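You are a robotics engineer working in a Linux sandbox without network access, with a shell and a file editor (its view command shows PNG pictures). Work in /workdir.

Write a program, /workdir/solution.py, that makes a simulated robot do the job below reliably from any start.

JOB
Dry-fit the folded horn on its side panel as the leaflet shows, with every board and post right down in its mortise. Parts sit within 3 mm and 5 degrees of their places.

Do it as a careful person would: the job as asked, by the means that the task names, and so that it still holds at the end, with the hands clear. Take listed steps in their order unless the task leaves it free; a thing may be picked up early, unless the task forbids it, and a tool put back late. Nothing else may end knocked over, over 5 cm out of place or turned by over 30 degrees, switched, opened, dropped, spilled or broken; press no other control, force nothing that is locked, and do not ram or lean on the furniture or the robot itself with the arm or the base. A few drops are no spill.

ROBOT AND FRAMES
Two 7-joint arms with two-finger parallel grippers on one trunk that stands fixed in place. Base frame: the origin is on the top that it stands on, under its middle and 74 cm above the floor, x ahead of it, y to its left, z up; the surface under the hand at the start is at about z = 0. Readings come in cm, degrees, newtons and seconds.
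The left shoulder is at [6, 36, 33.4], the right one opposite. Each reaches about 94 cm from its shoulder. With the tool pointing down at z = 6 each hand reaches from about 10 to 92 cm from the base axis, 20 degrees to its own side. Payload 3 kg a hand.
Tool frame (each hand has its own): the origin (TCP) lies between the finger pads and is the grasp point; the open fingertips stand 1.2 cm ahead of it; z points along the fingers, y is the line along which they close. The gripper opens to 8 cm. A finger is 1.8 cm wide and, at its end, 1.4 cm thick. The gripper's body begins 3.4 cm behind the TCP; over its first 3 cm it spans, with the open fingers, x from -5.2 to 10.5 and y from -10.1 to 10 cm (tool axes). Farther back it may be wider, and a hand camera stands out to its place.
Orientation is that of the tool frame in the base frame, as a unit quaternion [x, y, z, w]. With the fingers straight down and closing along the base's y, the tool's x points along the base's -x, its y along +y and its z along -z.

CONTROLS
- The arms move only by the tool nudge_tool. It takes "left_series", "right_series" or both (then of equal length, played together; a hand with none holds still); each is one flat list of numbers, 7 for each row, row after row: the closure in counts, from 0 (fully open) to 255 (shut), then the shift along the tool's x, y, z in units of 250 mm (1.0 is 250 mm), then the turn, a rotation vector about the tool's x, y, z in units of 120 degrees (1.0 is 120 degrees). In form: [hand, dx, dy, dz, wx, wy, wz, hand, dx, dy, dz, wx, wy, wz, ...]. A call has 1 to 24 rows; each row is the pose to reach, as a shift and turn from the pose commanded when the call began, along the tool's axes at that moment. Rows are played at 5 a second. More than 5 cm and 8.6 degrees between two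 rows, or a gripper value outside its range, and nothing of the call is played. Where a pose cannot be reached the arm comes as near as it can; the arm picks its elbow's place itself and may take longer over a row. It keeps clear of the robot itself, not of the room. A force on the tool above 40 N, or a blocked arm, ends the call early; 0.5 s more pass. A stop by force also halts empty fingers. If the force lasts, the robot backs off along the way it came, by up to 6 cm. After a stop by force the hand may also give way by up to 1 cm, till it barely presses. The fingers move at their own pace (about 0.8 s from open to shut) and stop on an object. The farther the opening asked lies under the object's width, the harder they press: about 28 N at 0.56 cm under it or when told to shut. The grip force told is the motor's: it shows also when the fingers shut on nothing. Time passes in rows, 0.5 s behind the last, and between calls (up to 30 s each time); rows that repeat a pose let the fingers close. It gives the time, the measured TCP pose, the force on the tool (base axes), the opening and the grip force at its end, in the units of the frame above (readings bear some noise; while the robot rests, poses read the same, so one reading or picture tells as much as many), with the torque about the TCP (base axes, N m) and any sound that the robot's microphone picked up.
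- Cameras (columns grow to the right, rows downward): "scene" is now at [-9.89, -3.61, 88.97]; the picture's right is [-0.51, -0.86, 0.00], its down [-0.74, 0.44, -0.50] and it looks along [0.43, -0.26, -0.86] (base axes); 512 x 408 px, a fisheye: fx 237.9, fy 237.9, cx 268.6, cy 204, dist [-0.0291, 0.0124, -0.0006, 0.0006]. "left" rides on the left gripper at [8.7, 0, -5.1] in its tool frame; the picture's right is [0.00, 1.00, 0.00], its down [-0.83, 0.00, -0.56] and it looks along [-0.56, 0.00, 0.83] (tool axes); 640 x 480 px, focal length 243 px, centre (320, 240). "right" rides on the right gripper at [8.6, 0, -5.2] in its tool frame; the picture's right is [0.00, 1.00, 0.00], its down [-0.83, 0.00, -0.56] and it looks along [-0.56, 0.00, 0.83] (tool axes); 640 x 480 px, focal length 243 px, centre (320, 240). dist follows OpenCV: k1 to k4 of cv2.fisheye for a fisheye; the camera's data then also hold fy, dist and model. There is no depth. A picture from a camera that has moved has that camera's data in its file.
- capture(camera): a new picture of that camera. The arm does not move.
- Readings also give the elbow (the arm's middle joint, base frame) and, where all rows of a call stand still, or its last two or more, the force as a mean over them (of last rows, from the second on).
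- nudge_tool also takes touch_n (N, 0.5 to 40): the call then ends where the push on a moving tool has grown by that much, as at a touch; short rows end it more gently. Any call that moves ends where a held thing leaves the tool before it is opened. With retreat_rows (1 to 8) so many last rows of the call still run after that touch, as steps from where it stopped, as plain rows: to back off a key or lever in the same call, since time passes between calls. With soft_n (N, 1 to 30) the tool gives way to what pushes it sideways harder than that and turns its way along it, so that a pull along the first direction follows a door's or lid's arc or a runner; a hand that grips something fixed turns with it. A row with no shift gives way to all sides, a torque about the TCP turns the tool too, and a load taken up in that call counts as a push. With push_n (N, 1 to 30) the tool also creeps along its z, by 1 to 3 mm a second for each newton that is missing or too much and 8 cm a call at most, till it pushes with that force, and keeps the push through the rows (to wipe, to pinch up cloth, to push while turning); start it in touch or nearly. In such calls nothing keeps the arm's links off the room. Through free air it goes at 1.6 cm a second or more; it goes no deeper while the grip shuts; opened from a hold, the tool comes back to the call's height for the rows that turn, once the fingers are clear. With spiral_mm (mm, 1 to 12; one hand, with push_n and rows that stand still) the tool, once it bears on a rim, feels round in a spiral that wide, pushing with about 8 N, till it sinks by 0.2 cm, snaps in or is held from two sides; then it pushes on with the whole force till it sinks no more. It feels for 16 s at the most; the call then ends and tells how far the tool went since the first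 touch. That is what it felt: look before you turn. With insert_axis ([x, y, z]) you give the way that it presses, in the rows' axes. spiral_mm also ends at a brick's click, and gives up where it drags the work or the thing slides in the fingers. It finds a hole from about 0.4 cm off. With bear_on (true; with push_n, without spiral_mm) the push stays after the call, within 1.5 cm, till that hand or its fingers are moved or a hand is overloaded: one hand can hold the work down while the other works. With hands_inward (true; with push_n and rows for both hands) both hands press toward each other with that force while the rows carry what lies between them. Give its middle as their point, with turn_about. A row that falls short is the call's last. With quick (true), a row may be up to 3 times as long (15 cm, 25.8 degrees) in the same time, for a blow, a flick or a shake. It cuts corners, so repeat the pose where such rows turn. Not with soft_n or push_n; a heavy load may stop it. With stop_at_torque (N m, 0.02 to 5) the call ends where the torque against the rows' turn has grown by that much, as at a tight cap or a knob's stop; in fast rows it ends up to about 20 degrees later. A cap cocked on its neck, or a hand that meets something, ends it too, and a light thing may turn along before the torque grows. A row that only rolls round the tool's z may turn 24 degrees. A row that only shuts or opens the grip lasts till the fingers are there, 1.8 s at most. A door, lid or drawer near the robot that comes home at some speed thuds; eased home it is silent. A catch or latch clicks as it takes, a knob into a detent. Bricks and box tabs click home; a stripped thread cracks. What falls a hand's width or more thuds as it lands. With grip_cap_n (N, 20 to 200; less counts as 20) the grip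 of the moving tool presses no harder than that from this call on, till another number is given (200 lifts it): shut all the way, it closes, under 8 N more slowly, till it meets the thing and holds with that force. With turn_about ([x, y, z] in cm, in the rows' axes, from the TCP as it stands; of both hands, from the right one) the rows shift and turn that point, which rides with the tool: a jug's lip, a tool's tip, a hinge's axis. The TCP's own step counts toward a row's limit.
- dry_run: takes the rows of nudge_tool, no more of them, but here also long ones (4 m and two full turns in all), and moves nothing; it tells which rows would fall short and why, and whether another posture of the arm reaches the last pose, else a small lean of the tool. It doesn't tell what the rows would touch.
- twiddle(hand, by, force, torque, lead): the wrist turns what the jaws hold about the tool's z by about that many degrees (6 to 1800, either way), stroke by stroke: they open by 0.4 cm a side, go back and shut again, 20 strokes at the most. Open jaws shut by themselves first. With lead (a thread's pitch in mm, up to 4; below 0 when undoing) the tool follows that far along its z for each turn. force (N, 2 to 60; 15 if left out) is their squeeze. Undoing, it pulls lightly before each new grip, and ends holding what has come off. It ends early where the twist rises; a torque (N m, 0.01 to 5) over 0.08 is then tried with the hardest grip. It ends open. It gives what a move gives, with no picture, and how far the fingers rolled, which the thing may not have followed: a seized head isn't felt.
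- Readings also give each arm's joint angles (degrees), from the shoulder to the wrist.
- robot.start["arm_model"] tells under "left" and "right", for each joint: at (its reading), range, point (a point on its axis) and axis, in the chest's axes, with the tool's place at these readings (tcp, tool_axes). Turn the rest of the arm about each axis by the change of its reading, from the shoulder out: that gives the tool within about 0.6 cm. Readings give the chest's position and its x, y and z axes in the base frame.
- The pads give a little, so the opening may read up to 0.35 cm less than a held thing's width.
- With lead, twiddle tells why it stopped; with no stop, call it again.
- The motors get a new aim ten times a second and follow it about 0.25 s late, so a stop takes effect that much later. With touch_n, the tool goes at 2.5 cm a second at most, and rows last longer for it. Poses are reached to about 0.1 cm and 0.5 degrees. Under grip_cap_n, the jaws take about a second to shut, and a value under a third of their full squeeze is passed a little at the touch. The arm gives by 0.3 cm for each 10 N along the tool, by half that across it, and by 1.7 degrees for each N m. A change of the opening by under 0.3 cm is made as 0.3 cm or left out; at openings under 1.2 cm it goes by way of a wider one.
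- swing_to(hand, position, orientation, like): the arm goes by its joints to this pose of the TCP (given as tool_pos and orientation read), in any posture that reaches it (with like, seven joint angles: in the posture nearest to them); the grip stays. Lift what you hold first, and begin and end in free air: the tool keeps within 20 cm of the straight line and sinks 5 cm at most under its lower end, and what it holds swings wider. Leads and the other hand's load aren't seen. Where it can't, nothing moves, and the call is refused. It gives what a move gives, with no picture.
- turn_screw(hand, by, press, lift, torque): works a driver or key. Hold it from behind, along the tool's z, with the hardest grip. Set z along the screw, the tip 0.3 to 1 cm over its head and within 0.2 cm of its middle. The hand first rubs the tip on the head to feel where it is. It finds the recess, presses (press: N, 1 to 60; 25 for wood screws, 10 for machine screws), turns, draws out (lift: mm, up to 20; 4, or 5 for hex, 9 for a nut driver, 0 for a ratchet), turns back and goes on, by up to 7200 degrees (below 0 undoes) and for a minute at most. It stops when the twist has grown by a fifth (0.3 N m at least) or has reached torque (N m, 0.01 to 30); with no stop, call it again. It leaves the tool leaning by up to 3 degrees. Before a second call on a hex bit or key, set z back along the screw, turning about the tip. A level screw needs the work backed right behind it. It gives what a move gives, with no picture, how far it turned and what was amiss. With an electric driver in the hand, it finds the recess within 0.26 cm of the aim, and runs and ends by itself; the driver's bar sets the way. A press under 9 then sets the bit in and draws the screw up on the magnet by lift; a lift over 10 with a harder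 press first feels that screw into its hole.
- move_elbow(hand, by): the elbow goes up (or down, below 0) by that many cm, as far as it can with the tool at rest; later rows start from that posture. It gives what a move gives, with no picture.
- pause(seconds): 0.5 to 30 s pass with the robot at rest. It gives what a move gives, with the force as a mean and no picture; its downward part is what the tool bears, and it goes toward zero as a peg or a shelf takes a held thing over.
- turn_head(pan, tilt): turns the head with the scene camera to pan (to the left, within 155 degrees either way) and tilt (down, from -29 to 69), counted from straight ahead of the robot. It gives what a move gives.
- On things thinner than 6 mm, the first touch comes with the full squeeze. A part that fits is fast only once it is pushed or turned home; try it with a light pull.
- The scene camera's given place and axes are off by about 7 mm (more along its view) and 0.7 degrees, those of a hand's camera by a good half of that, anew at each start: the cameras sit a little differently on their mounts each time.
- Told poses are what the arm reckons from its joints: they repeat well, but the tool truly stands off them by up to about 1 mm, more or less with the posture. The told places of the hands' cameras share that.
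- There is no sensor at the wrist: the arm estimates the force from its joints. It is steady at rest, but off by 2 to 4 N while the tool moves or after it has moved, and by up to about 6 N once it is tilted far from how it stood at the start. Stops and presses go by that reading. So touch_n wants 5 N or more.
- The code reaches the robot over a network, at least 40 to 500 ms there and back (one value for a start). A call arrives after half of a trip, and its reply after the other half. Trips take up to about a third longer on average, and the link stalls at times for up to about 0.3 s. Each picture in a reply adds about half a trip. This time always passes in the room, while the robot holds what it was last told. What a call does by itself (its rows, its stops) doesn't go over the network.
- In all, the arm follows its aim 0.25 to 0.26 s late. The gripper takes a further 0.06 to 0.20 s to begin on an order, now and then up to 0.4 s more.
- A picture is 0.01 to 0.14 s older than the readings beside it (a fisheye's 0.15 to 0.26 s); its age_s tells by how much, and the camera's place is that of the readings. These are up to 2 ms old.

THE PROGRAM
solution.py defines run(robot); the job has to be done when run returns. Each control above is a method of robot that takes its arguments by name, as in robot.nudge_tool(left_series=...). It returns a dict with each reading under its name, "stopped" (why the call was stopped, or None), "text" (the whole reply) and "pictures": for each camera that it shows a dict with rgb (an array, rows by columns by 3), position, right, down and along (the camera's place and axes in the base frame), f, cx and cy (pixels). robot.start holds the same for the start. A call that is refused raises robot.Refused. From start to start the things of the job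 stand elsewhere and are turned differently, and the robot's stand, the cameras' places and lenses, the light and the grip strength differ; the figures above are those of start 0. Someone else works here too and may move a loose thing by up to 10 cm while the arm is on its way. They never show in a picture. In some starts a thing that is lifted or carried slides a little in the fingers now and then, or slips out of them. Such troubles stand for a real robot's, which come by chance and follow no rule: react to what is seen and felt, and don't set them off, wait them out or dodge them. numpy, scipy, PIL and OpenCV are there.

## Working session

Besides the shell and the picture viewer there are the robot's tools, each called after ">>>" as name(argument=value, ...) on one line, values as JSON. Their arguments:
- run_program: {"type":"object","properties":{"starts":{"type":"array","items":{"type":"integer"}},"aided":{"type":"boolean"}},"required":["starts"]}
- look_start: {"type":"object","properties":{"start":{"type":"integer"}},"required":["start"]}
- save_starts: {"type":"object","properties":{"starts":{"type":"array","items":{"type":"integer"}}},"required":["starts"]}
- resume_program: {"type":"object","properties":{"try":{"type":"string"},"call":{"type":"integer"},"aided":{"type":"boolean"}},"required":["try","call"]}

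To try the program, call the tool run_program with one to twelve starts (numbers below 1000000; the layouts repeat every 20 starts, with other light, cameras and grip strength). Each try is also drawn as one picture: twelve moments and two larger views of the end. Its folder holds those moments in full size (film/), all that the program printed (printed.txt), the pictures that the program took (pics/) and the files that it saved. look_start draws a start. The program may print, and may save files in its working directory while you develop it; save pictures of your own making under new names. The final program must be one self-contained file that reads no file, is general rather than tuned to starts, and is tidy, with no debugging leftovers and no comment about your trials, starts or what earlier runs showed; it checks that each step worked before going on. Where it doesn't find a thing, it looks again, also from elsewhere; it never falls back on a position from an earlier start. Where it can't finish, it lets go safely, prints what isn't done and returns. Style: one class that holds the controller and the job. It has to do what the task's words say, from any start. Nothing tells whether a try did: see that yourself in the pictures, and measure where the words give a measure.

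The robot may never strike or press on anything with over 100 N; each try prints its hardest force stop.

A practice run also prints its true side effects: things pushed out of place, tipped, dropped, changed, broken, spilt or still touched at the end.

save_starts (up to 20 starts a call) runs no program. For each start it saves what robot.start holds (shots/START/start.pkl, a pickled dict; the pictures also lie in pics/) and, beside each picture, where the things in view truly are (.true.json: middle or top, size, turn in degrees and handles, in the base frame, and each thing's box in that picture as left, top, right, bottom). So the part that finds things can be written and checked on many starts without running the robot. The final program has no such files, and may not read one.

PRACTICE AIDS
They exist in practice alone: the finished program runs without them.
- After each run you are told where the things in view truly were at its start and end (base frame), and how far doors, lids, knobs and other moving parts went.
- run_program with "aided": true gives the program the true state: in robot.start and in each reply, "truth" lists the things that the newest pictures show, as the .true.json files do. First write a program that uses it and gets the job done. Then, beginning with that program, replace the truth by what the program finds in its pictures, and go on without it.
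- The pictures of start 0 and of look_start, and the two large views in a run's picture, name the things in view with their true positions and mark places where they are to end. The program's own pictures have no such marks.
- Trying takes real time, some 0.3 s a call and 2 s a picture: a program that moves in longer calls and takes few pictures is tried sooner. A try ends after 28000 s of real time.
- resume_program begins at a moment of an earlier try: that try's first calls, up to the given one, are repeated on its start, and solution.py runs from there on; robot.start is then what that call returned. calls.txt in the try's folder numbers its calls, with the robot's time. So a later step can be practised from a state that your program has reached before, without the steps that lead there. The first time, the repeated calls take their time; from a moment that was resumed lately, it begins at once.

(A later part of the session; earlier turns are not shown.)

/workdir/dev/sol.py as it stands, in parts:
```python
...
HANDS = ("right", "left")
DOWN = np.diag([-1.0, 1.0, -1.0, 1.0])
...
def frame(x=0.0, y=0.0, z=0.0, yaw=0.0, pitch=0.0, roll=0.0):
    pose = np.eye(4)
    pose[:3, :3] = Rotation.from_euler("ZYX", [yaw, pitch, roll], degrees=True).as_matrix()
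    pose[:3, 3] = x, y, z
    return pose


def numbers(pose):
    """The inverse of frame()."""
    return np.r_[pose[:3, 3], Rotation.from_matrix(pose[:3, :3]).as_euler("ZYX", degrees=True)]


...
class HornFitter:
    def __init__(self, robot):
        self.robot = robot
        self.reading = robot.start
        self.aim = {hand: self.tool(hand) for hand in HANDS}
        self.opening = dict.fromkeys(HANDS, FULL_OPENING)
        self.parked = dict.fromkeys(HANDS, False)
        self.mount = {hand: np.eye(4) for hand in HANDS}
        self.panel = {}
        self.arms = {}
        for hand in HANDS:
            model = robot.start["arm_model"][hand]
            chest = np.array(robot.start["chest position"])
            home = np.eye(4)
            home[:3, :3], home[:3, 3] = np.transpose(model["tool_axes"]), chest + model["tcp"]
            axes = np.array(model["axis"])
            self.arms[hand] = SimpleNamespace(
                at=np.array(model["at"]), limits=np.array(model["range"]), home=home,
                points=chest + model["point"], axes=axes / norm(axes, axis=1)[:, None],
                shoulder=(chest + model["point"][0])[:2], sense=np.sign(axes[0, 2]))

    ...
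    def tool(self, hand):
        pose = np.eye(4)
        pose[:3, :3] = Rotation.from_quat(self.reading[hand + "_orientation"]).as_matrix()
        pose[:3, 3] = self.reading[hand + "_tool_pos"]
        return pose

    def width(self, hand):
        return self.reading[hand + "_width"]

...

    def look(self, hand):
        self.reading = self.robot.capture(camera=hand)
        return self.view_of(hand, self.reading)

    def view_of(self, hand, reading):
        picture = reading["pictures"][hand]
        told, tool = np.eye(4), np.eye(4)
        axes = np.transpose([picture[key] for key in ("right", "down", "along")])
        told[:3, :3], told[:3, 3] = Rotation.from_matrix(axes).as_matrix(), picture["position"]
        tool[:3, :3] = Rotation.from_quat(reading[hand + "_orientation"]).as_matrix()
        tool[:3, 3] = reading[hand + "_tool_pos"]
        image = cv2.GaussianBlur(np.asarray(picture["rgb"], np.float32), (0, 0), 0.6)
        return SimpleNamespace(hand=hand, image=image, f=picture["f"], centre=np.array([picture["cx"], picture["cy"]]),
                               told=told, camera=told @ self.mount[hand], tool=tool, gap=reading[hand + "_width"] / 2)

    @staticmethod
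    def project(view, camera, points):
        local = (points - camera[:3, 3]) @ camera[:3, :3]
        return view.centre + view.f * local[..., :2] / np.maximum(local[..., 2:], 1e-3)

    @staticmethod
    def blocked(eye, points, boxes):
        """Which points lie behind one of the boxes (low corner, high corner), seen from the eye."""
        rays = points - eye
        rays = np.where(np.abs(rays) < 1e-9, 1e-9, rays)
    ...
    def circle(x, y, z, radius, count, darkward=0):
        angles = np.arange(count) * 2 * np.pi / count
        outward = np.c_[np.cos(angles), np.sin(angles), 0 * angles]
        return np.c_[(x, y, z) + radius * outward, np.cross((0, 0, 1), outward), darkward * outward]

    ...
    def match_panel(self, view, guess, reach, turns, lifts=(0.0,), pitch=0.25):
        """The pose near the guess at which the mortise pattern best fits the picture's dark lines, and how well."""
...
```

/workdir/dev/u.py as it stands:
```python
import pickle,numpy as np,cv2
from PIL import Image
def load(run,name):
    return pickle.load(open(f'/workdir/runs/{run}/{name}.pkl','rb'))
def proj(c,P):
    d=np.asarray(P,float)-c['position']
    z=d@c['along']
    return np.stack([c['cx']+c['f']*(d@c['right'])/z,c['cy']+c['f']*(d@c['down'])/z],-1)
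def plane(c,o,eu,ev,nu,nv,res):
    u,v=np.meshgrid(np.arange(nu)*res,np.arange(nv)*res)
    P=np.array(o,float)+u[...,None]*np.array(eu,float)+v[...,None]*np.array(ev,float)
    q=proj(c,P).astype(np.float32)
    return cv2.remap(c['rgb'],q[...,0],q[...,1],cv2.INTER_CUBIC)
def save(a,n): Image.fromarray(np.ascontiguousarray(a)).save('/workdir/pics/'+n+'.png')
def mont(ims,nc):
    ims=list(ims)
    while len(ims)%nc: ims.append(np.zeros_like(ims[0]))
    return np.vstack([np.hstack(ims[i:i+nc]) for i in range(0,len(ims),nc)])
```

```bash
cd /workdir; sed -n 268,282p dev/sol.py; ls runs/003_start0 runs/004_start0 runs/005_start0; cat dev/exp2.py; cat runs/004_start0/printed.txt | cut -c1-330
```

```text
        rays = points - eye
        rays = np.where(np.abs(rays) < 1e-9, 1e-9, rays)
        hidden = np.zeros(points.shape[:-1], bool)
        for low, high in boxes:
            a, b = (np.array(low) - eye) / rays, (np.array(high) - eye) / rays
            enter, leave = np.minimum(a, b).max(-1), np.maximum(a, b).min(-1)
            hidden |= (enter < leave) & (enter < 1) & (leave > 0)
        return hidden

    def in_sight(self, view, camera, points, border=4):
        """Which points fall inside the picture and are not behind the gripper."""
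        pixels = self.project(view, camera, points)
        size = np.array(view.image.shape[1::-1])
        inside = ((pixels > border) & (pixels < size - 1 - border)).all(-1)
        mount, gap = inv(view.tool) @ view.camera, view.gap
runs/003_start0:
calls.txt
film
film.png
pics
printed.txt
solution.py
v00.pkl
v01.pkl
v02.pkl
v03.pkl
v04.pkl
v05.pkl
v06.pkl
v07.pkl
v08.pkl
v09.pkl
v10.pkl
v11.pkl
v12.pkl
v13.pkl
v14.pkl
v15.pkl

runs/004_start0:
after.pkl
calls.txt
down.pkl
film
film.png
gl0.pkl
gl180.pkl
gl255.pkl
gr0.pkl
gr180.pkl
gr255.pkl
grip.pkl
gside.pkl
hover.pkl
in.pkl
over.pkl
pics
pre.pkl
printed.txt
solution.py
up.pkl
v00.pkl
v01.pkl
v02.pkl
v03.pkl
v04.pkl
v05.pkl
v06.pkl
v07.pkl
v08.pkl
v09.pkl
v10.pkl
v11.pkl
v12.pkl

runs/005_start0:
calls.txt
end.pkl
film
film.png
pics
printed.txt
solution.py
def run(robot):
    b=B(robot); h='right'
    k=0
    def view(h,c,pitch,yaw=0):
        nonlocal k
        R=rz(yaw)@ry(-pitch)@DOWN
        p=np.array(c)-R@np.array([8.6,0,-5.2])
        b.move(h,p,R,hold=1); b.show(h,str(k)); b.snap(h,f'v{k:02d}'); k+=1
    b.move('left',[42,25,34])
    b.move('right',[40,-20,26],DOWN)
    view('left',[40,12,27],45,-90)
    for g in (0,):
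        b.move('right',R=rz(90)@DOWN,hold=1)
        for g in (0,100,160,180,200,220,255):
            b.move('right',g=g,hold=5); b.show('right',f'g{g}')
            if g in (0,180,255):
                b.snap('left',f'gl{g}'); b.snap('right',f'gr{g}')
    b.move('right',R=DOWN,g=180,hold=3); b.snap('left','gside')
    b.move('left',[42,30,34],DOWN)
    b.move('right',g=0)
    view(h,[38,-18,12],-30)
    view(h,[43,-18,12],-30)
    view(h,[33,-18,12],-30)
    view(h,[36,-29,12],-30)
    view(h,[44,-29,14],-30)
    view(h,[39,-22,20],-20,30)
    view(h,[39,-22,20],-20,-40)
    view(h,[39,-22,24],-20,-90)
    view(h,[39,-22,24],-20,90)
    view(h,[37,-22,30],-20,0)
    view(h,[37,2,28],-25,0)
    view(h,[32,6,22],0,0)
    b.move(h,[39,4.2,14],DOWN,g=180,hold=4); b.snap(h,'pre')
    b.move(h,[39,4.2,8.3],step=1.5,hold=2,touch_n=8); b.show(h,'down'); b.snap(h,'down')
    b.move(h,g=255,hold=5); b.show(h,'grip'); b.snap(h,'grip')
    b.move(h,[39,4.2,9.3],step=.3,hold=2); b.show(h,'up1')
    b.move(h,[39,4.2,19],step=2,hold=2); b.show(h,'up2'); b.snap(h,'up')
    b.move(h,[37.85,-16,19],hold=2); b.show(h,'over'); b.snap(h,'over')
    b.move(h,[37.85,-16,9.8],step=2,hold=2); b.show(h,'hover'); r=b.snap(h,'hover'); print(b.last['truth'])
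    for z in (9.4,9.2,9.0,8.8,8.6,8.4,8.2):
        b.move(h,[37.85,-16,z],hold=2); b.show(h,f'z{z}')
    b.snap(h,'in')
    b.move(h,[37.85,-16,8.6],hold=2)
    b.move(h,g=180,hold=4); b.show(h,'open')
    b.move(h,[37.85,-16,18],hold=1); b.snap(h,'after')
0 t 7.1 p [40.    2.18 29.33] err [ 0.   -0.06 -0.07] rerr [-0.08  0.06  0.15] F [-1.0, 1.6, -0.4] M [-0.21, 0.04, 0.31] w 8.01 gf 0.1 J [93.5, -27.3, -52.4, 152.8, 41.7, 18.7, -88.1]
g0 t 12.3 p [ 40.03 -20.01  25.97] err [ 0.03 -0.01 -0.03] rerr [0. 0. 0.] F [0.8, 1.5, -0.5] M [-0.14, 0.09, 0.03] w 8.01 gf 0.0 J [25.8, -24.6, -0.7, 155.5, -0.4, 49.1, -64.6]
g100 t 14.7 p [ 40.03 -20.01  25.97] err [ 0.03 -0.01 -0.03] rerr [0. 0. 0.] F [0.7, 1.5, -0.5] M [-0.13, 0.08, 0.04] w 4.89 gf 0.1 J [25.8, -24.6, -0.7, 155.5, -0.4, 49.1, -64.6]
g160 t 16.7 p [ 40.03 -20.01  25.97] err [ 0.03 -0.01 -0.03] rerr [0. 0. 0.] F [0.7, 1.4, -0.5] M [-0.12, 0.08, 0.03] w 3.0 gf 0.1 J [25.8, -24.6, -0.7, 155.5, -0.4, 49.1, -64.6]
g180 t 18.6 p [ 40.03 -20.01  25.97] err [ 0.03 -0.01 -0.03] rerr [0. 0. 0.] F [0.7, 1.5, -0.6] M [-0.12, 0.08, 0.02] w 2.4 gf 0.0 J [25.8, -24.6, -0.7, 155.5, -0.4, 49.1, -64.6]
g200 t 20.8 p [ 40.03 -20.01  25.97] err [ 0.03 -0.01 -0.03] rerr [0. 0. 0.] F [0.8, 1.6, -0.5] M [-0.12, 0.09, 0.02] w 1.71 gf 0.0 J [25.8, -24.6, -0.7, 155.5, -0.4, 49.1, -64.6]
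g220 t 22.8 p [ 40.03 -20.01  25.96] err [ 0.03 -0.01 -0.04] rerr [0. 0. 0.] F [0.7, 1.6, -0.6] M [-0.15, 0.1, 0.03] w 1.11 gf 0.0 J [25.8, -24.6, -0.7, 155.5, -0.4, 49.1, -64.6]
g255 t 24.8 p [ 40.03 -20.01  25.96] err [ 0.03 -0.01 -0.04] rerr [0. 0. 0.] F [0.6, 1.6, -0.5] M [-0.14, 0.06, 0.04] w 0.0 gf 21.8 J [25.8, -24.6, -0.7, 155.5, -0.4, 49.1, -64.6]
1 t 35.8 p [ 42.86 -18.09   3.17] err [ 0.01 -0.09 -0.03] rerr [ 0.11 -0.09 -0.03] F [0.5, 1.3, 0.9] M [-0.07, 0.09, 0.22] w 7.95 gf 0.1 J [8.7, 26.5, 12.7, 133.0, 6.6, 49.1, 16.0]
2 t 37.0 p [ 47.87 -18.07   3.2 ] err [ 0.02 -0.07  0.  ] rerr [0.14 0.02 0.08] F [-1.3, 1.7, -0.1] M [-0.18, -0.03, 0.25] w 7.95 gf 0.0 J [8.5, 31.4, 11.2, 123.2, 4.8, 54.4, 15.8]
3 t 38.5 p [ 37.86 -18.09   3.12] err [ 0.01 -0.09 -0.08] rerr [ 0.11 -0.09 -0.03] F [0.6, 3.3, -0.1] M [-0.21, 0.14, 0.31] w 7.95 gf 0.1 J [9.2, 22.3, 14.6, 141.9, 9.1, 44.4, 16.0]
4 t 40.0 p [ 40.84 -29.05   3.17] err [-0.01 -0.05 -0.03] rerr [ 0.22  0.02 -0.06] F [-0.4, 3.7, -0.1] M [-0.34, 0.02, 0.34] w 7.95 gf 0.0 J [1.9, 21.4, 7.0, 142.0, 2.9, 46.4, 6.5]
5 t 41.6 p [ 48.87 -29.     5.24] err [0.02 0.   0.04] rerr [ 0.11  0.02 -0.03] F [-0.9, 0.5, -1.2] M [-0.09, -0.05, 0.11] w 7.95 gf 0.0 J [1.8, 26.4, 5.9, 127.0, 1.6, 56.5, 6.6]
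6 t 43.5 p [ 44.44 -18.85  12.21] err [-0.02 -0.    0.04] rerr [-0.07 -0.1   0.15] F [1.3, 0.8, -0.4] M [-0.06, 0.09, 0.11] w 7.95 gf 0.1 J [10.1, 10.5, 14.4, 138.1, -5.9, 51.7, -1.0]
7 t 46.4 p [ 43.85 -26.07  12.18] err [ 0.02 -0.02  0.01] rerr [ 0.02 -0.14 -0.05] F [1.1, 1.1, 1.0] M [-0.06, 0.19, 0.18] w 7.95 gf 0.0 J [2.9, 3.8, 7.3, 148.6, 22.1, 42.7, 32.0]
8 t 48.9 p [ 39.07 -28.35  16.15] err [ 0.07 -0.05 -0.02] rerr [ 0.12 -0.21 -0.2 ] F [2.1, 0.5, -0.2] M [0.1, 0.19, 0.13] w 7.95 gf 0.1 J [2.0, -16.3, 7.7, 166.1, 42.3, 33.7, 63.2]
9 t 55.5 p [ 39.04 -15.71  16.12] err [ 0.04 -0.01 -0.05] rerr [-0.04 -0.16  0.03] F [1.5, 0.8, 0.0] M [-0.09, -0.04, 0.09] w 7.95 gf 0.1 J [17.7, -3.3, 19.2, 149.6, -20.3, 47.6, -37.6]
10 t 59.0 p [ 43.32 -22.05  22.16] err [ 0.02 -0.05 -0.01] rerr [ 0.   -0.08  0.  ] F [0.2, 0.6, -0.9] M [-0.02, 0.13, 0.02] w 7.95 gf 0.0 J [7.8, -5.7, 10.2, 140.2, 7.7, 64.6, 13.3]
11 t 61.3 p [42.6   1.98 19.59] err [ 0.   -0.02 -0.06] rerr [-0.14 -0.04 -0.09] F [0.1, -1.3, 0.7] M [0.13, 0.01, 0.06] w 7.95 gf 0.0 J [21.2, 17.9, 20.9, 115.7, 11.0, 66.8, 36.3]
12 t 63.0 p [40.64  6.   16.81] err [0.04 0.   0.01] rerr [ 0.23 -0.    0.11] F [1.0, 0.2, 0.8] M [0.0, 0.12, 0.14] w 7.95 gf 0.1 J [31.2, 13.8, 19.2, 128.2, -7.0, 38.8, 55.2]
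down t 68.0 p [39.02  4.15  8.27] err [ 0.02 -0.05 -0.03] rerr [0.23 0.11 0.11] F [0.4, -1.0, 1.3] M [0.21, -0.09, 0.22] w 2.4 gf 0.0 J [33.4, 21.9, 15.7, 133.0, -12.8, 26.3, 59.4]
grip t 70.3 p [39.02  4.15  8.28] err [ 0.02 -0.05 -0.02] rerr [0.23 0.   0.11] F [0.2, -0.7, 1.3] M [0.23, -0.13, 0.22] w 0.87 gf 27.9 J [33.4, 21.9, 15.7, 133.0, -12.8, 26.3, 59.5]
up1 t 72.1 p [39.    4.17  9.3 ] err [ 0.   -0.03  0.  ] rerr [0.23 0.11 0.11] F [1.4, -0.1, -2.4] M [0.11, 0.19, 0.14] w 0.87 gf 28.0 J [33.0, 20.4, 16.3, 133.2, -11.9, 27.6, 58.8]
up2 t 74.1 p [39.02  4.19 18.99] err [ 0.02 -0.01 -0.01] rerr [0.23 0.11 0.11] F [0.6, 1.2, -2.6] M [0.01, 0.13, -0.01] w 0.87 gf 28.0 J [30.4, 7.7, 20.1, 132.7, -3.9, 40.1, 53.2]
over t 76.4 p [ 37.85 -16.04  18.94] err [ 0.   -0.04 -0.06] rerr [0.11 0.11 0.11] F [1.1, 0.1, -0.4] M [0.1, 0.16, 0.09] w 0.87 gf 28.1 J [22.2, -15.4, 10.7, 159.5, 5.1, 35.7, 28.2]
hover t 78.5 p [ 37.87 -16.04   9.78] err [ 0.02 -0.04 -0.02] rerr [0.23 0.   0.11] F [1.9, -0.4, 0.6] M [0.14, 0.23, 0.15] w 0.87 gf 27.8 J [20.4, 2.2, 11.4, 160.5, -0.9, 17.3, 32.5]
[{'name': 'spine board', 'centre': [39.0, 11.4, 5.0], 'size': [26.6, 0.9, 8.7], 'yaw': 0.0, 'tilt': 0, 'foot_top_z': [0.6, 9.3]}, {'name': 'long divider', 'centre': [37.8, -16.0, 6.5], 'size': [16.4, 0.9, 8.7], 'yaw': 0.0, 'tilt': 0, 'foot_top_z': [2.1, 10.8]}, {'name': 'medium divider', 'centre': [39.0, -48.2, 5.0], 'size': [14
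z9.4 t 79.8 p [ 37.86 -16.     9.37] err [ 0.01  0.   -0.03] rerr [0.23 0.11 0.11] F [1.1, 0.2, 1.1] M [0.05, 0.01, 0.06] w 0.87 gf 28.8 J [20.4, 3.1, 11.2, 160.4, -1.6, 16.5, 33.0]
z9.2 t 80.9 p [ 37.87 -16.02   9.18] err [ 0.02 -0.02 -0.02] rerr [0.23 0.   0.11] F [0.6, 0.8, 0.6] M [0.09, 0.14, 0.02] w 0.87 gf 28.0 J [20.4, 3.6, 11.2, 160.3, -1.9, 16.2, 33.2]
z9.0 t 82.1 p [ 37.89 -16.04   8.96] err [ 0.04 -0.04 -0.04] rerr [0.11 0.   0.11] F [0.5, 1.1, 0.4] M [-0.17, 0.0, 0.02] w 0.87 gf 27.8 J [20.4, 4.0, 11.0, 160.3, -2.4, 15.7, 33.7]
z8.8 t 83.3 p [ 37.87 -16.05   8.77] err [ 0.02 -0.05 -0.03] rerr [0.11 0.11 0.11] F [0.6, 0.6, -0.4] M [-0.04, 0.14, 0.22] w 0.87 gf 27.1 J [20.4, 4.4, 10.9, 160.2, -2.6, 15.4, 33.7]
z8.6 t 84.5 p [ 37.88 -16.06   8.6 ] err [ 0.03 -0.06  0.  ] rerr [0.23 0.11 0.11] F [0.3, 0.0, -0.2] M [-0.06, 0.05, 0.19] w 0.87 gf 28.6 J [20.4, 4.8, 10.8, 160.2, -2.8, 15.1, 33.8]
z8.4 t 85.6 p [ 37.88 -16.04   8.6 ] err [ 0.03 -0.04  0.2 ] rerr [0.11 0.11 0.11] F [-1.3, -0.8, 6.0] M [-0.13, 0.0, 0.21] w 0.87 gf 27.8 J [20.5, 4.9, 10.8, 160.1, -3.1, 15.1, 34.1]
z8.2 t 86.8 p [ 37.89 -16.02   8.6 ] err [ 0.04 -0.02  0.4 ] rerr [0.   0.   0.11] F [-3.1, -1.3, 12.5] M [-0.15, 0.26, 0.15] w 0.87 gf 27.8 J [20.5, 4.9, 10.7, 160.1, -3.3, 15.1, 34.3]
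open t 90.0 p [ 37.9  -16.03   8.6 ] err [ 0.05 -0.03  0.  ] rerr [0.11 0.   0.11] F [0.3, 0.0, 0.7] M [-0.05, 0.07, 0.19] w 2.37 gf 0.1 J [20.5, 4.9, 10.8, 160.1, -3.0, 15.1, 34.0]
```

View /workdir/start0/pics/000_scene.png

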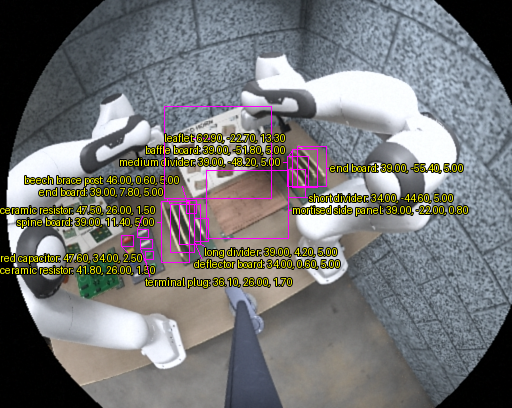

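```bash
cd /workdir/dev; cat > /tmp/a.py <<'E'
import sys; sys.path.insert(0,'/workdir/dev')
from u import *
ims=[load('004_start0',n)['pictures']['right']['rgb'][::-1,::-1] for n in ('v11','v12','pre','grip','hover','after')]
save(mont(ims,2),'m1')
E
python3 /tmp/a.py
```

```text
(no output)
```

View /workdir/pics/m1.png

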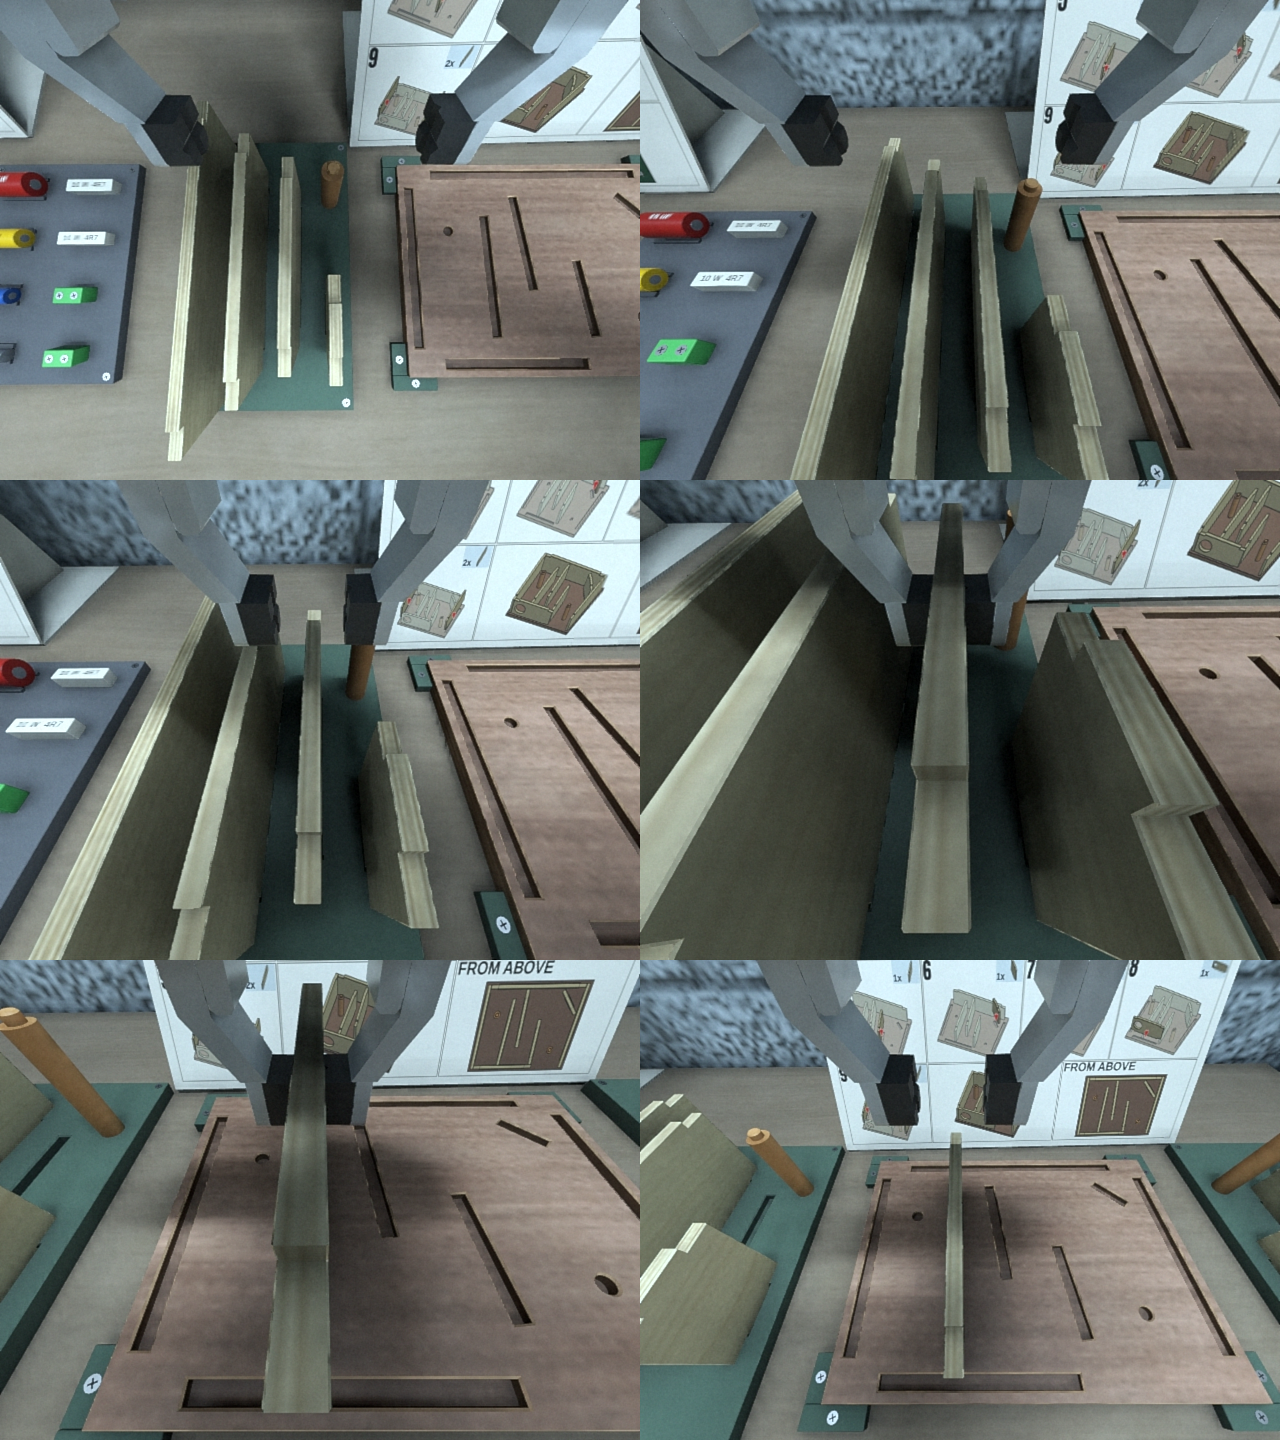

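```bash
cd /workdir/dev; cat > t_panel.py <<'E'
import pickle,time,sys
from sol import *
from u import load,save,mont
np.set_printoptions(suppress=True,precision=3,linewidth=160)
class R: start=pickle.load(open('/workdir/shots/0/start.pkl','rb'))
class J(HornFitter):
    def note(self,*a): print(*a)
j=J(R)
for run,n in [('003_start0','v%02d'%k) for k in range(16)]+[('004_start0','v%02d'%k) for k in range(1,13)]:
    r=load(run,n); h=list(r['pictures'])[0]
    v=j.view_of(h,r); t=time.time()
    s,p=j.match_panel(v,frame(40,0,1.5),48,range(0,360,4),pitch=0.4)
    print(run,n,h,numbers(v.tool@DOWN).round(0),round(s,2),numbers(p).round(1),round(time.time()-t,1))
E
python3 t_panel.py
```

```text
Traceback (most recent call last):
  File "/workdir/dev/t_panel.py", line 11, in <module>
    v=j.view_of(h,r); t=time.time()
  File "/workdir/dev/sol.py", line 254, in view_of
    tool[:3, :3] = Rotation.from_quat(reading[hand + "_orientation"]).as_matrix()
                                      ~~~~~~~^^^^^^^^^^^^^^^^^^^^^^^
KeyError: 'right_orientation'
```

```bash
cd /workdir/dev; python3 -c "
from u import *
r=load('004_start0','v01'); print(r.keys()); print({k:v for k,v in r.items() if k not in ('pictures','truth')}); print({k:v for k,v in r['pictures']['right'].items() if k!='rgb'})"
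```

```text
dict_keys(['stopped', 'text', 'taken', 'truth', 'pictures'])
{'stopped': None, 'text': 'taken', 'taken': ''}
{'position': array([ 38.03, -18.12,  11.99]), 'right': array([9.e-04, 1.e+00, 2.e-03]), 'down': array([ 0.9973, -0.0012,  0.0735]), 'along': array([ 0.0735,  0.0019, -0.9973]), 'f': 242.8, 'cx': 320.0, 'cy': 240.0, 'age_s': 0.043}
```

```bash
cd /workdir/dev; python3 - <<'E'
s=open('sol.py').read()
old=s[s.index("    def look(self, hand):"):s.index("    @staticmethod\n    def project(")]
new='''    def look(self, hand):
        return self.view_of(hand, self.robot.capture(camera=hand)["pictures"][hand])

    @staticmethod
    def told_pose(picture):
        pose = np.eye(4)
        axes = np.transpose([picture[key] for key in ("right", "down", "along")])
        pose[:3, :3], pose[:3, 3] = Rotation.from_matrix(axes).as_matrix(), picture["position"]
        return pose

    def view_of(self, hand, picture):
        told = self.told_pose(picture)
        image = cv2.GaussianBlur(np.asarray(picture["rgb"], np.float32), (0, 0), 0.6)
        return SimpleNamespace(image=image, f=picture["f"], centre=np.array([picture["cx"], picture["cy"]]), told=told,
                               camera=told @ self.mount[hand], tool=told @ inv(self.bracket[hand]), gap=self.width(hand) / 2)

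'''
s=s.replace(old,new)
s=s.replace('''        self.mount = {hand: np.eye(4) for hand in HANDS}
''','''        self.bracket = {hand: inv(self.tool(hand)) @ self.told_pose(robot.start["pictures"][hand]) for hand in HANDS}
        self.mount = {hand: np.eye(4) for hand in HANDS}
''')
open('sol.py','w').write(s)
E
sed -i 's/v=j.view_of(h,r)/v=j.view_of(h,r["pictures"][h])/' t_panel.py; python3 t_panel.py
```

```text
003_start0 v00 right [ 45. -22.  25.   0.   0.  -0.] 0.38 [ 38.4 -22.    1.5   0.    0.    0. ] 0.2
003_start0 v01 right [ 49. -12.  23.   0. -10.   0.] 0.26 [ 38.  -22.    1.5   0.    0.    0. ] 0.2
003_start0 v02 right [ 49. -23.  23.   0. -10.   0.] 0.25 [ 38.  -22.    1.5   0.    0.    0. ] 0.2
003_start0 v03 right [ 49. -33.  23.   0. -10.   0.] 0.23 [ 38.  -21.6   1.5   0.    0.    0. ] 0.2
003_start0 v04 right [ 49. -33.  16.   0. -10.   0.] 0.25 [ 38.  -21.6   1.5   0.    0.    0. ] 0.2
003_start0 v05 right [ 49. -22.  16.   0. -10.   0.] 0.23 [ 38.4 -21.6   1.5   0.    0.    0. ] 0.2
003_start0 v06 right [ 49. -12.  16.   0. -10.   0.] 0.21 [ 38.4 -22.    1.5   0.    0.    0. ] 0.2
003_start0 v07 right [ 42. -22.  18.  -0.  25.   0.] 0.36 [ 38.8 -21.6   1.5   0.    0.    0. ] 0.2
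003_start0 v08 right [ 42. -22.  10.  -0.  25.   0.] 0.25 [ 38.8 -21.6   1.5   4.    0.    0. ] 0.2
003_start0 v09 right [ 42. -46.  18.  -0.  25.   0.] 0.32 [ 38.4 -20.8   1.5   0.    0.    0. ] 0.2
003_start0 v10 right [42. -5. 18. -0. 25. -0.] 0.34 [ 38.8 -22.4   1.5   0.    0.    0. ] 0.2
003_start0 v11 right [ 48. -29.  21.   0.   0.  -0.] 0.33 [ 38.4 -21.6   1.5   0.    0.    0. ] 0.2
003_start0 v12 right [ 43. -16.  19.  60.   0.  -0.] 0.31 [ 38.4 -22.8   1.5   0.    0.    0. ] 0.2
003_start0 v13 right [ 39. -11.  15.  90.   0.  -0.] 0.28 [ 38.8 -22.8   1.5   0.    0.    0. ] 0.2
003_start0 v14 right [ 48. -29.  21.  -0.   0.  -0.] 0.34 [ 38.4 -21.6   1.5   0.    0.    0. ] 0.2
003_start0 v15 right [ 39. -44.  15. -90.   0.  -0.] 0.13 [ 37.6 -38.    1.5   8.    0.    0. ] 0.2
004_start0 v01 right [ 43. -18.   3.   0.  30.   0.] 0.26 [ 37.6   7.2   1.5 180.    0.    0. ] 0.2
004_start0 v02 right [ 48. -18.   3.   0.  30.   0.] 0.23 [ 42.4 -12.4   1.5   0.    0.    0. ] 0.2
004_start0 v03 right [ 38. -18.   3.   0.  30.   0.] 0.22 [ 34.  -16.4   1.5  92.    0.    0. ] 0.2
004_start0 v04 right [ 41. -29.   3.   0.  30.   0.] 0.24 [  38.   -22.4    1.5 -176.     0.     0. ] 0.2
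004_start0 v05 right [ 49. -29.   5.  -0.  30.   0.] 0.23 [ 38.8 -20.8   1.5   0.    0.    0. ] 0.2
004_start0 v06 right [ 44. -19.  12.  30.  20.  -0.] 0.27 [ 38.4 -22.    1.5   0.    0.    0. ] 0.2
004_start0 v07 right [ 44. -26.  12. -40.  20.   0.] 0.27 [ 38.8 -21.2   1.5   0.    0.    0. ] 0.2
004_start0 v08 right [ 39. -28.  16. -90.  20.   0.] 0.31 [ 39.2 -21.2   1.5   0.    0.    0. ] 0.2
004_start0 v09 right [ 39. -16.  16.  90.  20.  -0.] 0.3 [ 39.2 -22.4   1.5   0.    0.    0. ] 0.2
004_start0 v10 right [ 43. -22.  22.   0.  20.  -0.] 0.38 [ 38.4 -22.    1.5   0.    0.    0. ] 0.2
004_start0 v11 right [43.  2. 20. -0. 25. -0.] 0.35 [ 38.8 -22.4   1.5   0.    0.    0. ] 0.2
004_start0 v12 right [41.  6. 17.  0.  0.  0.] 0.26 [ 39.6   7.6   1.5 180.    0.    0. ] 0.2
```

```bash
cd /workdir/dev; cat > /tmp/a.py <<'E'
import sys; sys.path.insert(0,'/workdir/dev')
import pickle
from sol import *
from u import *
ims=[]
for k in range(0,20):
    s=pickle.load(open(f'/workdir/shots/{k}/start.pkl','rb'))
    ims.append(cv2.resize(s['pictures']['right']['rgb'][::-1,::-1],(384,288),interpolation=cv2.INTER_AREA))
    print(k,s['right_tool_pos'],s['left_tool_pos'],s['right_orientation'],s['left_orientation'])
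save(mont(ims,4),'m1')
E
python3 /tmp/a.py
```

```text
0 [43.01, -35.83, 33.64] [55.27, 8.8, 31.84] [0.0, 1.0, 0.0, 0.0] [0.0, 1.0, 0.0, 0.0]
1 [51.71, -43.81, 25.85] [54.9, 10.95, 33.6] [0.0, 1.0, 0.0, 0.0] [0.0, 1.0, 0.0, 0.0]
2 [56.01, -33.46, 31.41] [56.26, 16.63, 24.44] [0.001, 1.0, 0.0, 0.0] [0.0, 1.0, 0.0, 0.0]
3 [57.28, -15.22, 24.48] [54.28, 40.37, 30.17] [0.0, 1.0, 0.0, 0.0] [0.0, 1.0, 0.0, 0.0]
4 [49.17, -40.55, 26.47] [52.91, 2.55, 24.97] [0.002, 1.0, 0.001, 0.0] [-0.001, 1.0, 0.0, 0.0]
5 [51.28, -22.05, 29.51] [58.16, 29.34, 32.64] [0.0, 1.0, 0.0, 0.0] [0.0, 1.0, 0.0, 0.0]
6 [50.23, -24.6, 24.47] [54.22, 15.01, 25.57] [0.0, 1.0, 0.0, 0.0] [-0.001, 1.0, 0.0, 0.0]
7 [43.14, -40.58, 24.21] [48.42, 2.81, 27.64] [-0.001, 1.0, 0.0, 0.001] [0.0, 1.0, 0.0, 0.0]
8 [41.43, -41.96, 34.12] [55.7, 5.52, 32.7] [0.0, 1.0, 0.0, 0.0] [0.0, 1.0, 0.0, 0.0]
9 [61.21, -23.36, 24.82] [54.67, 19.78, 27.1] [0.0, 1.0, 0.0, 0.0] [0.0, 1.0, 0.0, 0.0]
10 [59.1, -22.45, 33.33] [61.05, 23.3, 31.82] [0.0, 1.0, 0.0, 0.0] [0.0, 1.0, 0.0, 0.0]
11 [53.82, -15.15, 31.89] [48.11, 28.58, 33.06] [0.0, 1.0, 0.0, 0.0] [-0.002, 1.0, -0.001, -0.002]
12 [52.43, -35.36, 25.95] [55.85, 8.97, 33.42] [0.001, 1.0, 0.0, 0.0] [0.001, 1.0, 0.0, -0.001]
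13 [49.83, -25.49, 25.34] [63.9, 20.77, 24.19] [0.0, 1.0, 0.0, 0.0] [0.0, 1.0, 0.0, 0.0]
14 [48.39, -3.79, 27.36] [51.59, 43.05, 29.52] [0.0, 1.0, 0.0, 0.001] [0.0, 1.0, 0.0, 0.0]
15 [52.04, -39.34, 29.66] [54.77, 11.78, 29.87] [0.0, 1.0, 0.0, 0.0] [-0.001, 1.0, -0.001, 0.001]
16 [48.83, -32.29, 27.19] [55.13, 12.39, 32.07] [-0.001, 1.0, 0.0, -0.001] [0.0, 1.0, 0.0, 0.0]
17 [57.32, -9.17, 26.61] [48.93, 36.88, 32.55] [0.001, 1.0, 0.001, 0.002] [-0.001, 1.0, 0.0, 0.0]
18 [48.8, -16.16, 32.6] [56.49, 22.73, 27.27] [0.0, 1.0, 0.0, 0.0] [-0.001, 1.0, 0.0, 0.0]
19 [44.99, -29.34, 25.7] [55.84, 13.87, 33.01] [0.001, 1.0, 0.0, 0.0] [0.0, 1.0, 0.0, 0.0]
```

View /workdir/pics/m1.png

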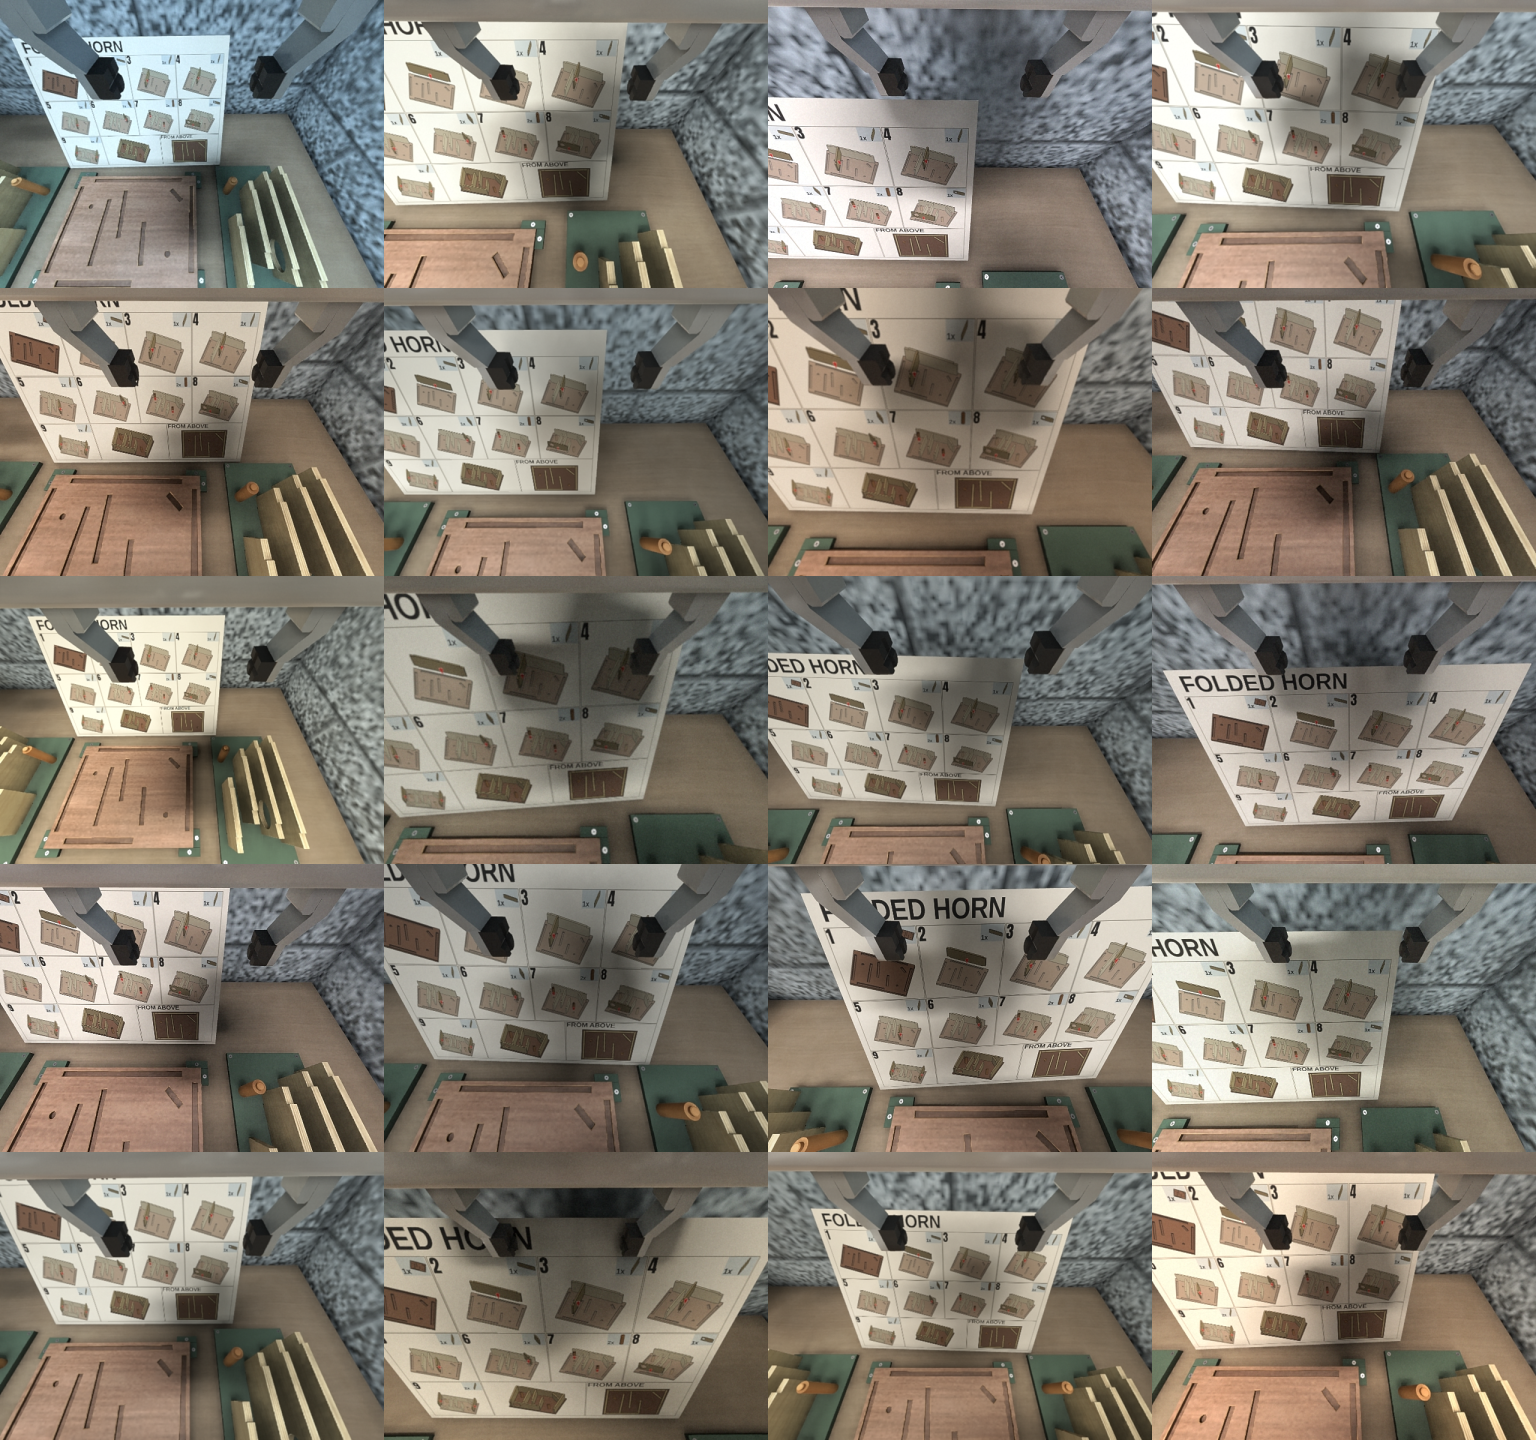

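```bash
cd /workdir; ls runs/004_start0/pics | head -20; cat runs/004_start0/pics/$(ls runs/004_start0/pics | grep json | sed -n 8p); echo; head -20 runs/004_start0/calls.txt | cut -c1-200; df -h /workdir | tail -1; du -sh runs/*; cd dev; python3 t_plan.py; python3 -c "
from u import *
print(load('004_start0','hover')['truth'])"
```

```text
000_left.json
000_left.png
000_right.json
000_right.png
000_scene.json
000_scene.png
005_left.json
005_left.png
009_left.json
009_left.png
010_right.json
010_right.png
015_left.json
015_left.png
016_right.json
016_right.png
021_left.json
021_left.png
022_right.json
022_right.png
{"position": [40.07, -28.7, 31.18], "right": [-1.0, -0.0, -0.0001], "down": [-0.0001, 0.8272, 0.5618], "along": [0.0001, 0.5618, -0.8272], "f": 242.8, "cx": 320.0, "cy": 240.0, "age_s": 0.042}
1 1.8 s nudge_tool
2 3.3 s nudge_tool
3 7.1 s nudge_tool
4 7.2 s capture
5 10.6 s nudge_tool
6 12.3 s nudge_tool
7 12.4 s capture
8 12.5 s capture
9 14.7 s nudge_tool
10 16.7 s nudge_tool
11 18.6 s nudge_tool
12 18.7 s capture
13 18.8 s capture
14 20.8 s nudge_tool
15 22.8 s nudge_tool
16 24.8 s nudge_tool
17 24.8 s capture
18 24.9 s capture
19 28.7 s nudge_tool
20 28.8 s capture
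/dev/vda        252G  1.5G   80G   2% /
1.2M	runs/002_start1
27M	runs/003_start0
43M	runs/004_start0
5.9M	runs/005_start0
5.5M	runs/006_start0
(29, -27) spi:R0,0 lon:L0,0 med:R0,0s-0.5t10 sho:R0,0s-2t25 def:R0,0t10 pos:R330,60 pos:L300,330 baf:R180,180s-0.5+L180,0s-0.5 end:L0,0 end:R0,0s-0.5t20 2
(29, -22) spi:R0,0 lon:L0,0 med:R0,0t15 sho:R0,0s-2.5t25 def:L0,180 pos:R330,60 pos:L300,330 baf:R180,180t10+L180,0s-0.5 end:R0,0t10 end:L0,0 2
(29, -17) spi:R0,0 lon:L0,0 med:R0,0t20 sho:L0,0 def:L0,180s-1 pos:R0,60t10 pos:L300,0 baf:R180,180t20+L180,0s-0.5t10 end:R0,0t15 end:L0,0s-1 4
(29, -12) spi:R0,0 lon:R0,0 med:L0,0 sho:L0,0 def:R0,0 pos:R60,0 pos:L300,0 baf:R180,180s-0.5t20+L180,0s-1t10 end:R0,0 end:R0,0t20 3
(29, -7) spi:R0,0 lon:R0,0 med:L0,0 sho:L0,0 def:R0,0 pos:R60,0 pos:L300,0 baf:L180,0s-0.5 end:R0,0 end:L0,0s0.5 3
(34, -27) spi:R0,0 lon:R0,0s-0.5 med:R0,0 sho:R0,0t20 def:R0,0 pos:R330,60 pos:L300,0 baf:R180,180+L180,0s-0.5 end:L0,0 end:R0,0t10 3
(34, -22) spi:R0,0 lon:R0,0 med:R0,0s-1 sho:R0,0t20 def:R0,0 pos:R0,30 pos:L300,0 baf:R180,180+L180,0s-0.5 end:R0,0 end:R0,0t10 3
(34, -17) spi:R0,0 lon:R0,0 med:R0,0t10 sho:L0,0 def:L0,180 pos:R0,30 pos:L330,330 baf:R180,180s-1.5+L180,0s-0.5 end:R0,0 end:L0,0 3
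(34, -12) spi:R0,0 lon:R0,0 med:R0,0t10 sho:L0,0 def:L0,180 pos:R0,60 pos:L330,330 baf:R180,180t10+L180,0s-0.5 end:L0,0 end:R0,0t10 3
(34, -7) spi:R0,0 lon:R0,0 med:R0,0t10 sho:L0,0 def:R0,0 pos:R0,60 pos:L330,330 baf:L180,0s-0.5 end:L0,0s-0.5 end:R0,0t10 3
(39, -27) spi:R0,0 lon:R0,0 med:R0,0 sho:R0,0s-1.5 def:R0,0 pos:R330,60 pos:L300,0 baf:R180,180+L180,0s-0.5 end:L0,0 end:R0,0 4
(39, -22) spi:R0,0 lon:R0,0 med:R0,0 sho:R0,0t10 def:R0,0 pos:R0,30 pos:L330,330 baf:R180,180+L180,0s-0.5 end:L0,0 end:R0,0 3
(39, -17) spi:R0,0 lon:R0,0 med:R0,0 sho:R0,0t10 def:R0,0 pos:R0,30 pos:L330,330 baf:R0,0s-3.5 end:R0,0 end:R0,0 2
(39, -12) spi:R0,0 lon:R0,0 med:R0,0 sho:R0,0t10 def:R0,0 pos:R0,30 pos:R60,330 baf:R0,0s0.5 end:R0,0 end:R0,0 2
(39, -7) spi:R0,0 lon:R0,0 med:R0,0 sho:L0,0 def:L0,180 pos:R0,60 pos:R60,330 baf:R0,0s0.5 end:R0,0 end:R0,0 2
[{'name': 'spine board', 'centre': [39.0, 11.4, 5.0], 'size': [26.6, 0.9, 8.7], 'yaw': 0.0, 'tilt': 0, 'foot_top_z': [0.6, 9.3]}, {'name': 'long divider', 'centre': [37.8, -16.0, 6.5], 'size': [16.4, 0.9, 8.7], 'yaw': 0.0, 'tilt': 0, 'foot_top_z': [2.1, 10.8]}, {'name': 'medium divider', 'centre': [39.0, -48.2, 5.0], 'size': [14.0, 0.9, 8.7], 'yaw': 0.0, 'tilt': 0, 'foot_top_z': [0.6, 9.3]}, {'name': 'short divider', 'centre': [34.0, -44.6, 5.0], 'size': [11.5, 0.9, 8.7], 'yaw': 0.0, 'tilt': 0, 'foot_top_z': [0.6, 9.3]}, {'name': 'deflector board', 'centre': [34.0, 0.6, 5.0], 'size': [7.6, 0.9, 8.7], 'yaw': 0.0, 'tilt': 0, 'foot_top_z': [0.6, 9.3]}, {'name': 'baffle board', 'centre': [39.0, -51.8, 5.0], 'size': [18.0, 0.9, 8.7], 'yaw': 0.0, 'tilt': 0, 'foot_top_z': [0.6, 9.3]}, {'name': 'end board', 'centre': [39.0, 7.8, 5.0], 'size': [20.6, 0.9, 8.7], 'yaw': 0.0, 'tilt': 0, 'foot_top_z': [0.6, 9.3]}, {'name': 'end board', 'centre': [39.0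, -55.4, 5.0], 'size': [20.6, 0.9, 8.7], 'yaw': 0.0, 'tilt': 0, 'foot_top_z': [0.6, 9.3]}, {'name': 'beech brace post', 'centre': [46.0, 0.6, 5.0], 'size': [1.8, 1.8, 8.7], 'yaw': 90.0, 'tilt': 0, 'foot_top_z': [0.6, 9.3]}, {'name': 'beech brace post', 'centre': [46.0, -44.6, 5.0], 'size': [1.8, 1.8, 8.7], 'yaw': 90.0, 'tilt': 0, 'foot_top_z': [0.6, 9.3]}, {'name': 'mortised side panel', 'centre': [39.0, -22.0, 0.8], 'size': [30.0, 22.0, 1.5], 'yaw': -90.0, 'tilt': 0, 'foot_top_z': [0.0, 1.5]}, {'name': 'leaflet', 'centre': [62.9, -22.7, 13.3], 'size': [42.0, 19.3, 26.5], 'yaw': -89.0, 'tilt': 0, 'foot_top_z': [0.0, 26.5]}, {'name': 'yellow capacitor', 'centre': [41.8, 34.0, 2.2], 'size': [3.8, 2.0, 2.0], 'yaw': -90.0, 'tilt': 4, 'foot_top_z': [1.1, 3.3]}, {'name': 'red capacitor', 'centre': [47.6, 34.0, 2.5], 'size': [4.6, 2.6, 2.6], 'yaw': -90.0, 'tilt': 3, 'foot_top_z': [1.1, 3.9]}, {'name': 'ceramic resistor', 'centre': [41.8, 26.0, 1.5], 'size': [4.8, 1.3, 2.1], 'yaw': -90.0, 'tilt': 0, 'foot_top_z': [0.4, 2.5]}, {'name': 'terminal plug', 'centre': [36.1, 26.0, 1.7], 'size': [2.7, 1.5, 2.6], 'yaw': -90.0, 'tilt': 0, 'foot_top_z': [0.4, 3.0]}]
```

```bash
cd /workdir/dev; cat > /tmp/a.py <<'E'
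import sys; sys.path.insert(0,'/workdir/dev')
from u import *
from scipy.spatial.transform import Rotation as Rot
c=load('004_start0','gside')['pictures']['left']
im=cv2.resize(c['rgb'],None,fx=2,fy=2,interpolation=cv2.INTER_CUBIC)
T=np.array([40,-20,26.]); R=np.diag([-1,1,-1.])
for p in [(0,0,0),(-5.2,10,-3.4),(-5.2,10,-6.4),(10.5,10,-3.4),(-5.2,0,-3.4),(-5.2,0,-6.4),(-2.4,10,-3.7),(2.4,10,-3.7),(8.6,0,-5.2)]:
    q=proj(c,T+R@np.array(p))*2+0.5
    cv2.circle(im,tuple(int(v) for v in q),4,(255,0,0),-1)
save(im[::-1,::-1],'m1')
E
python3 /tmp/a.py
```

```text
(no output)
```

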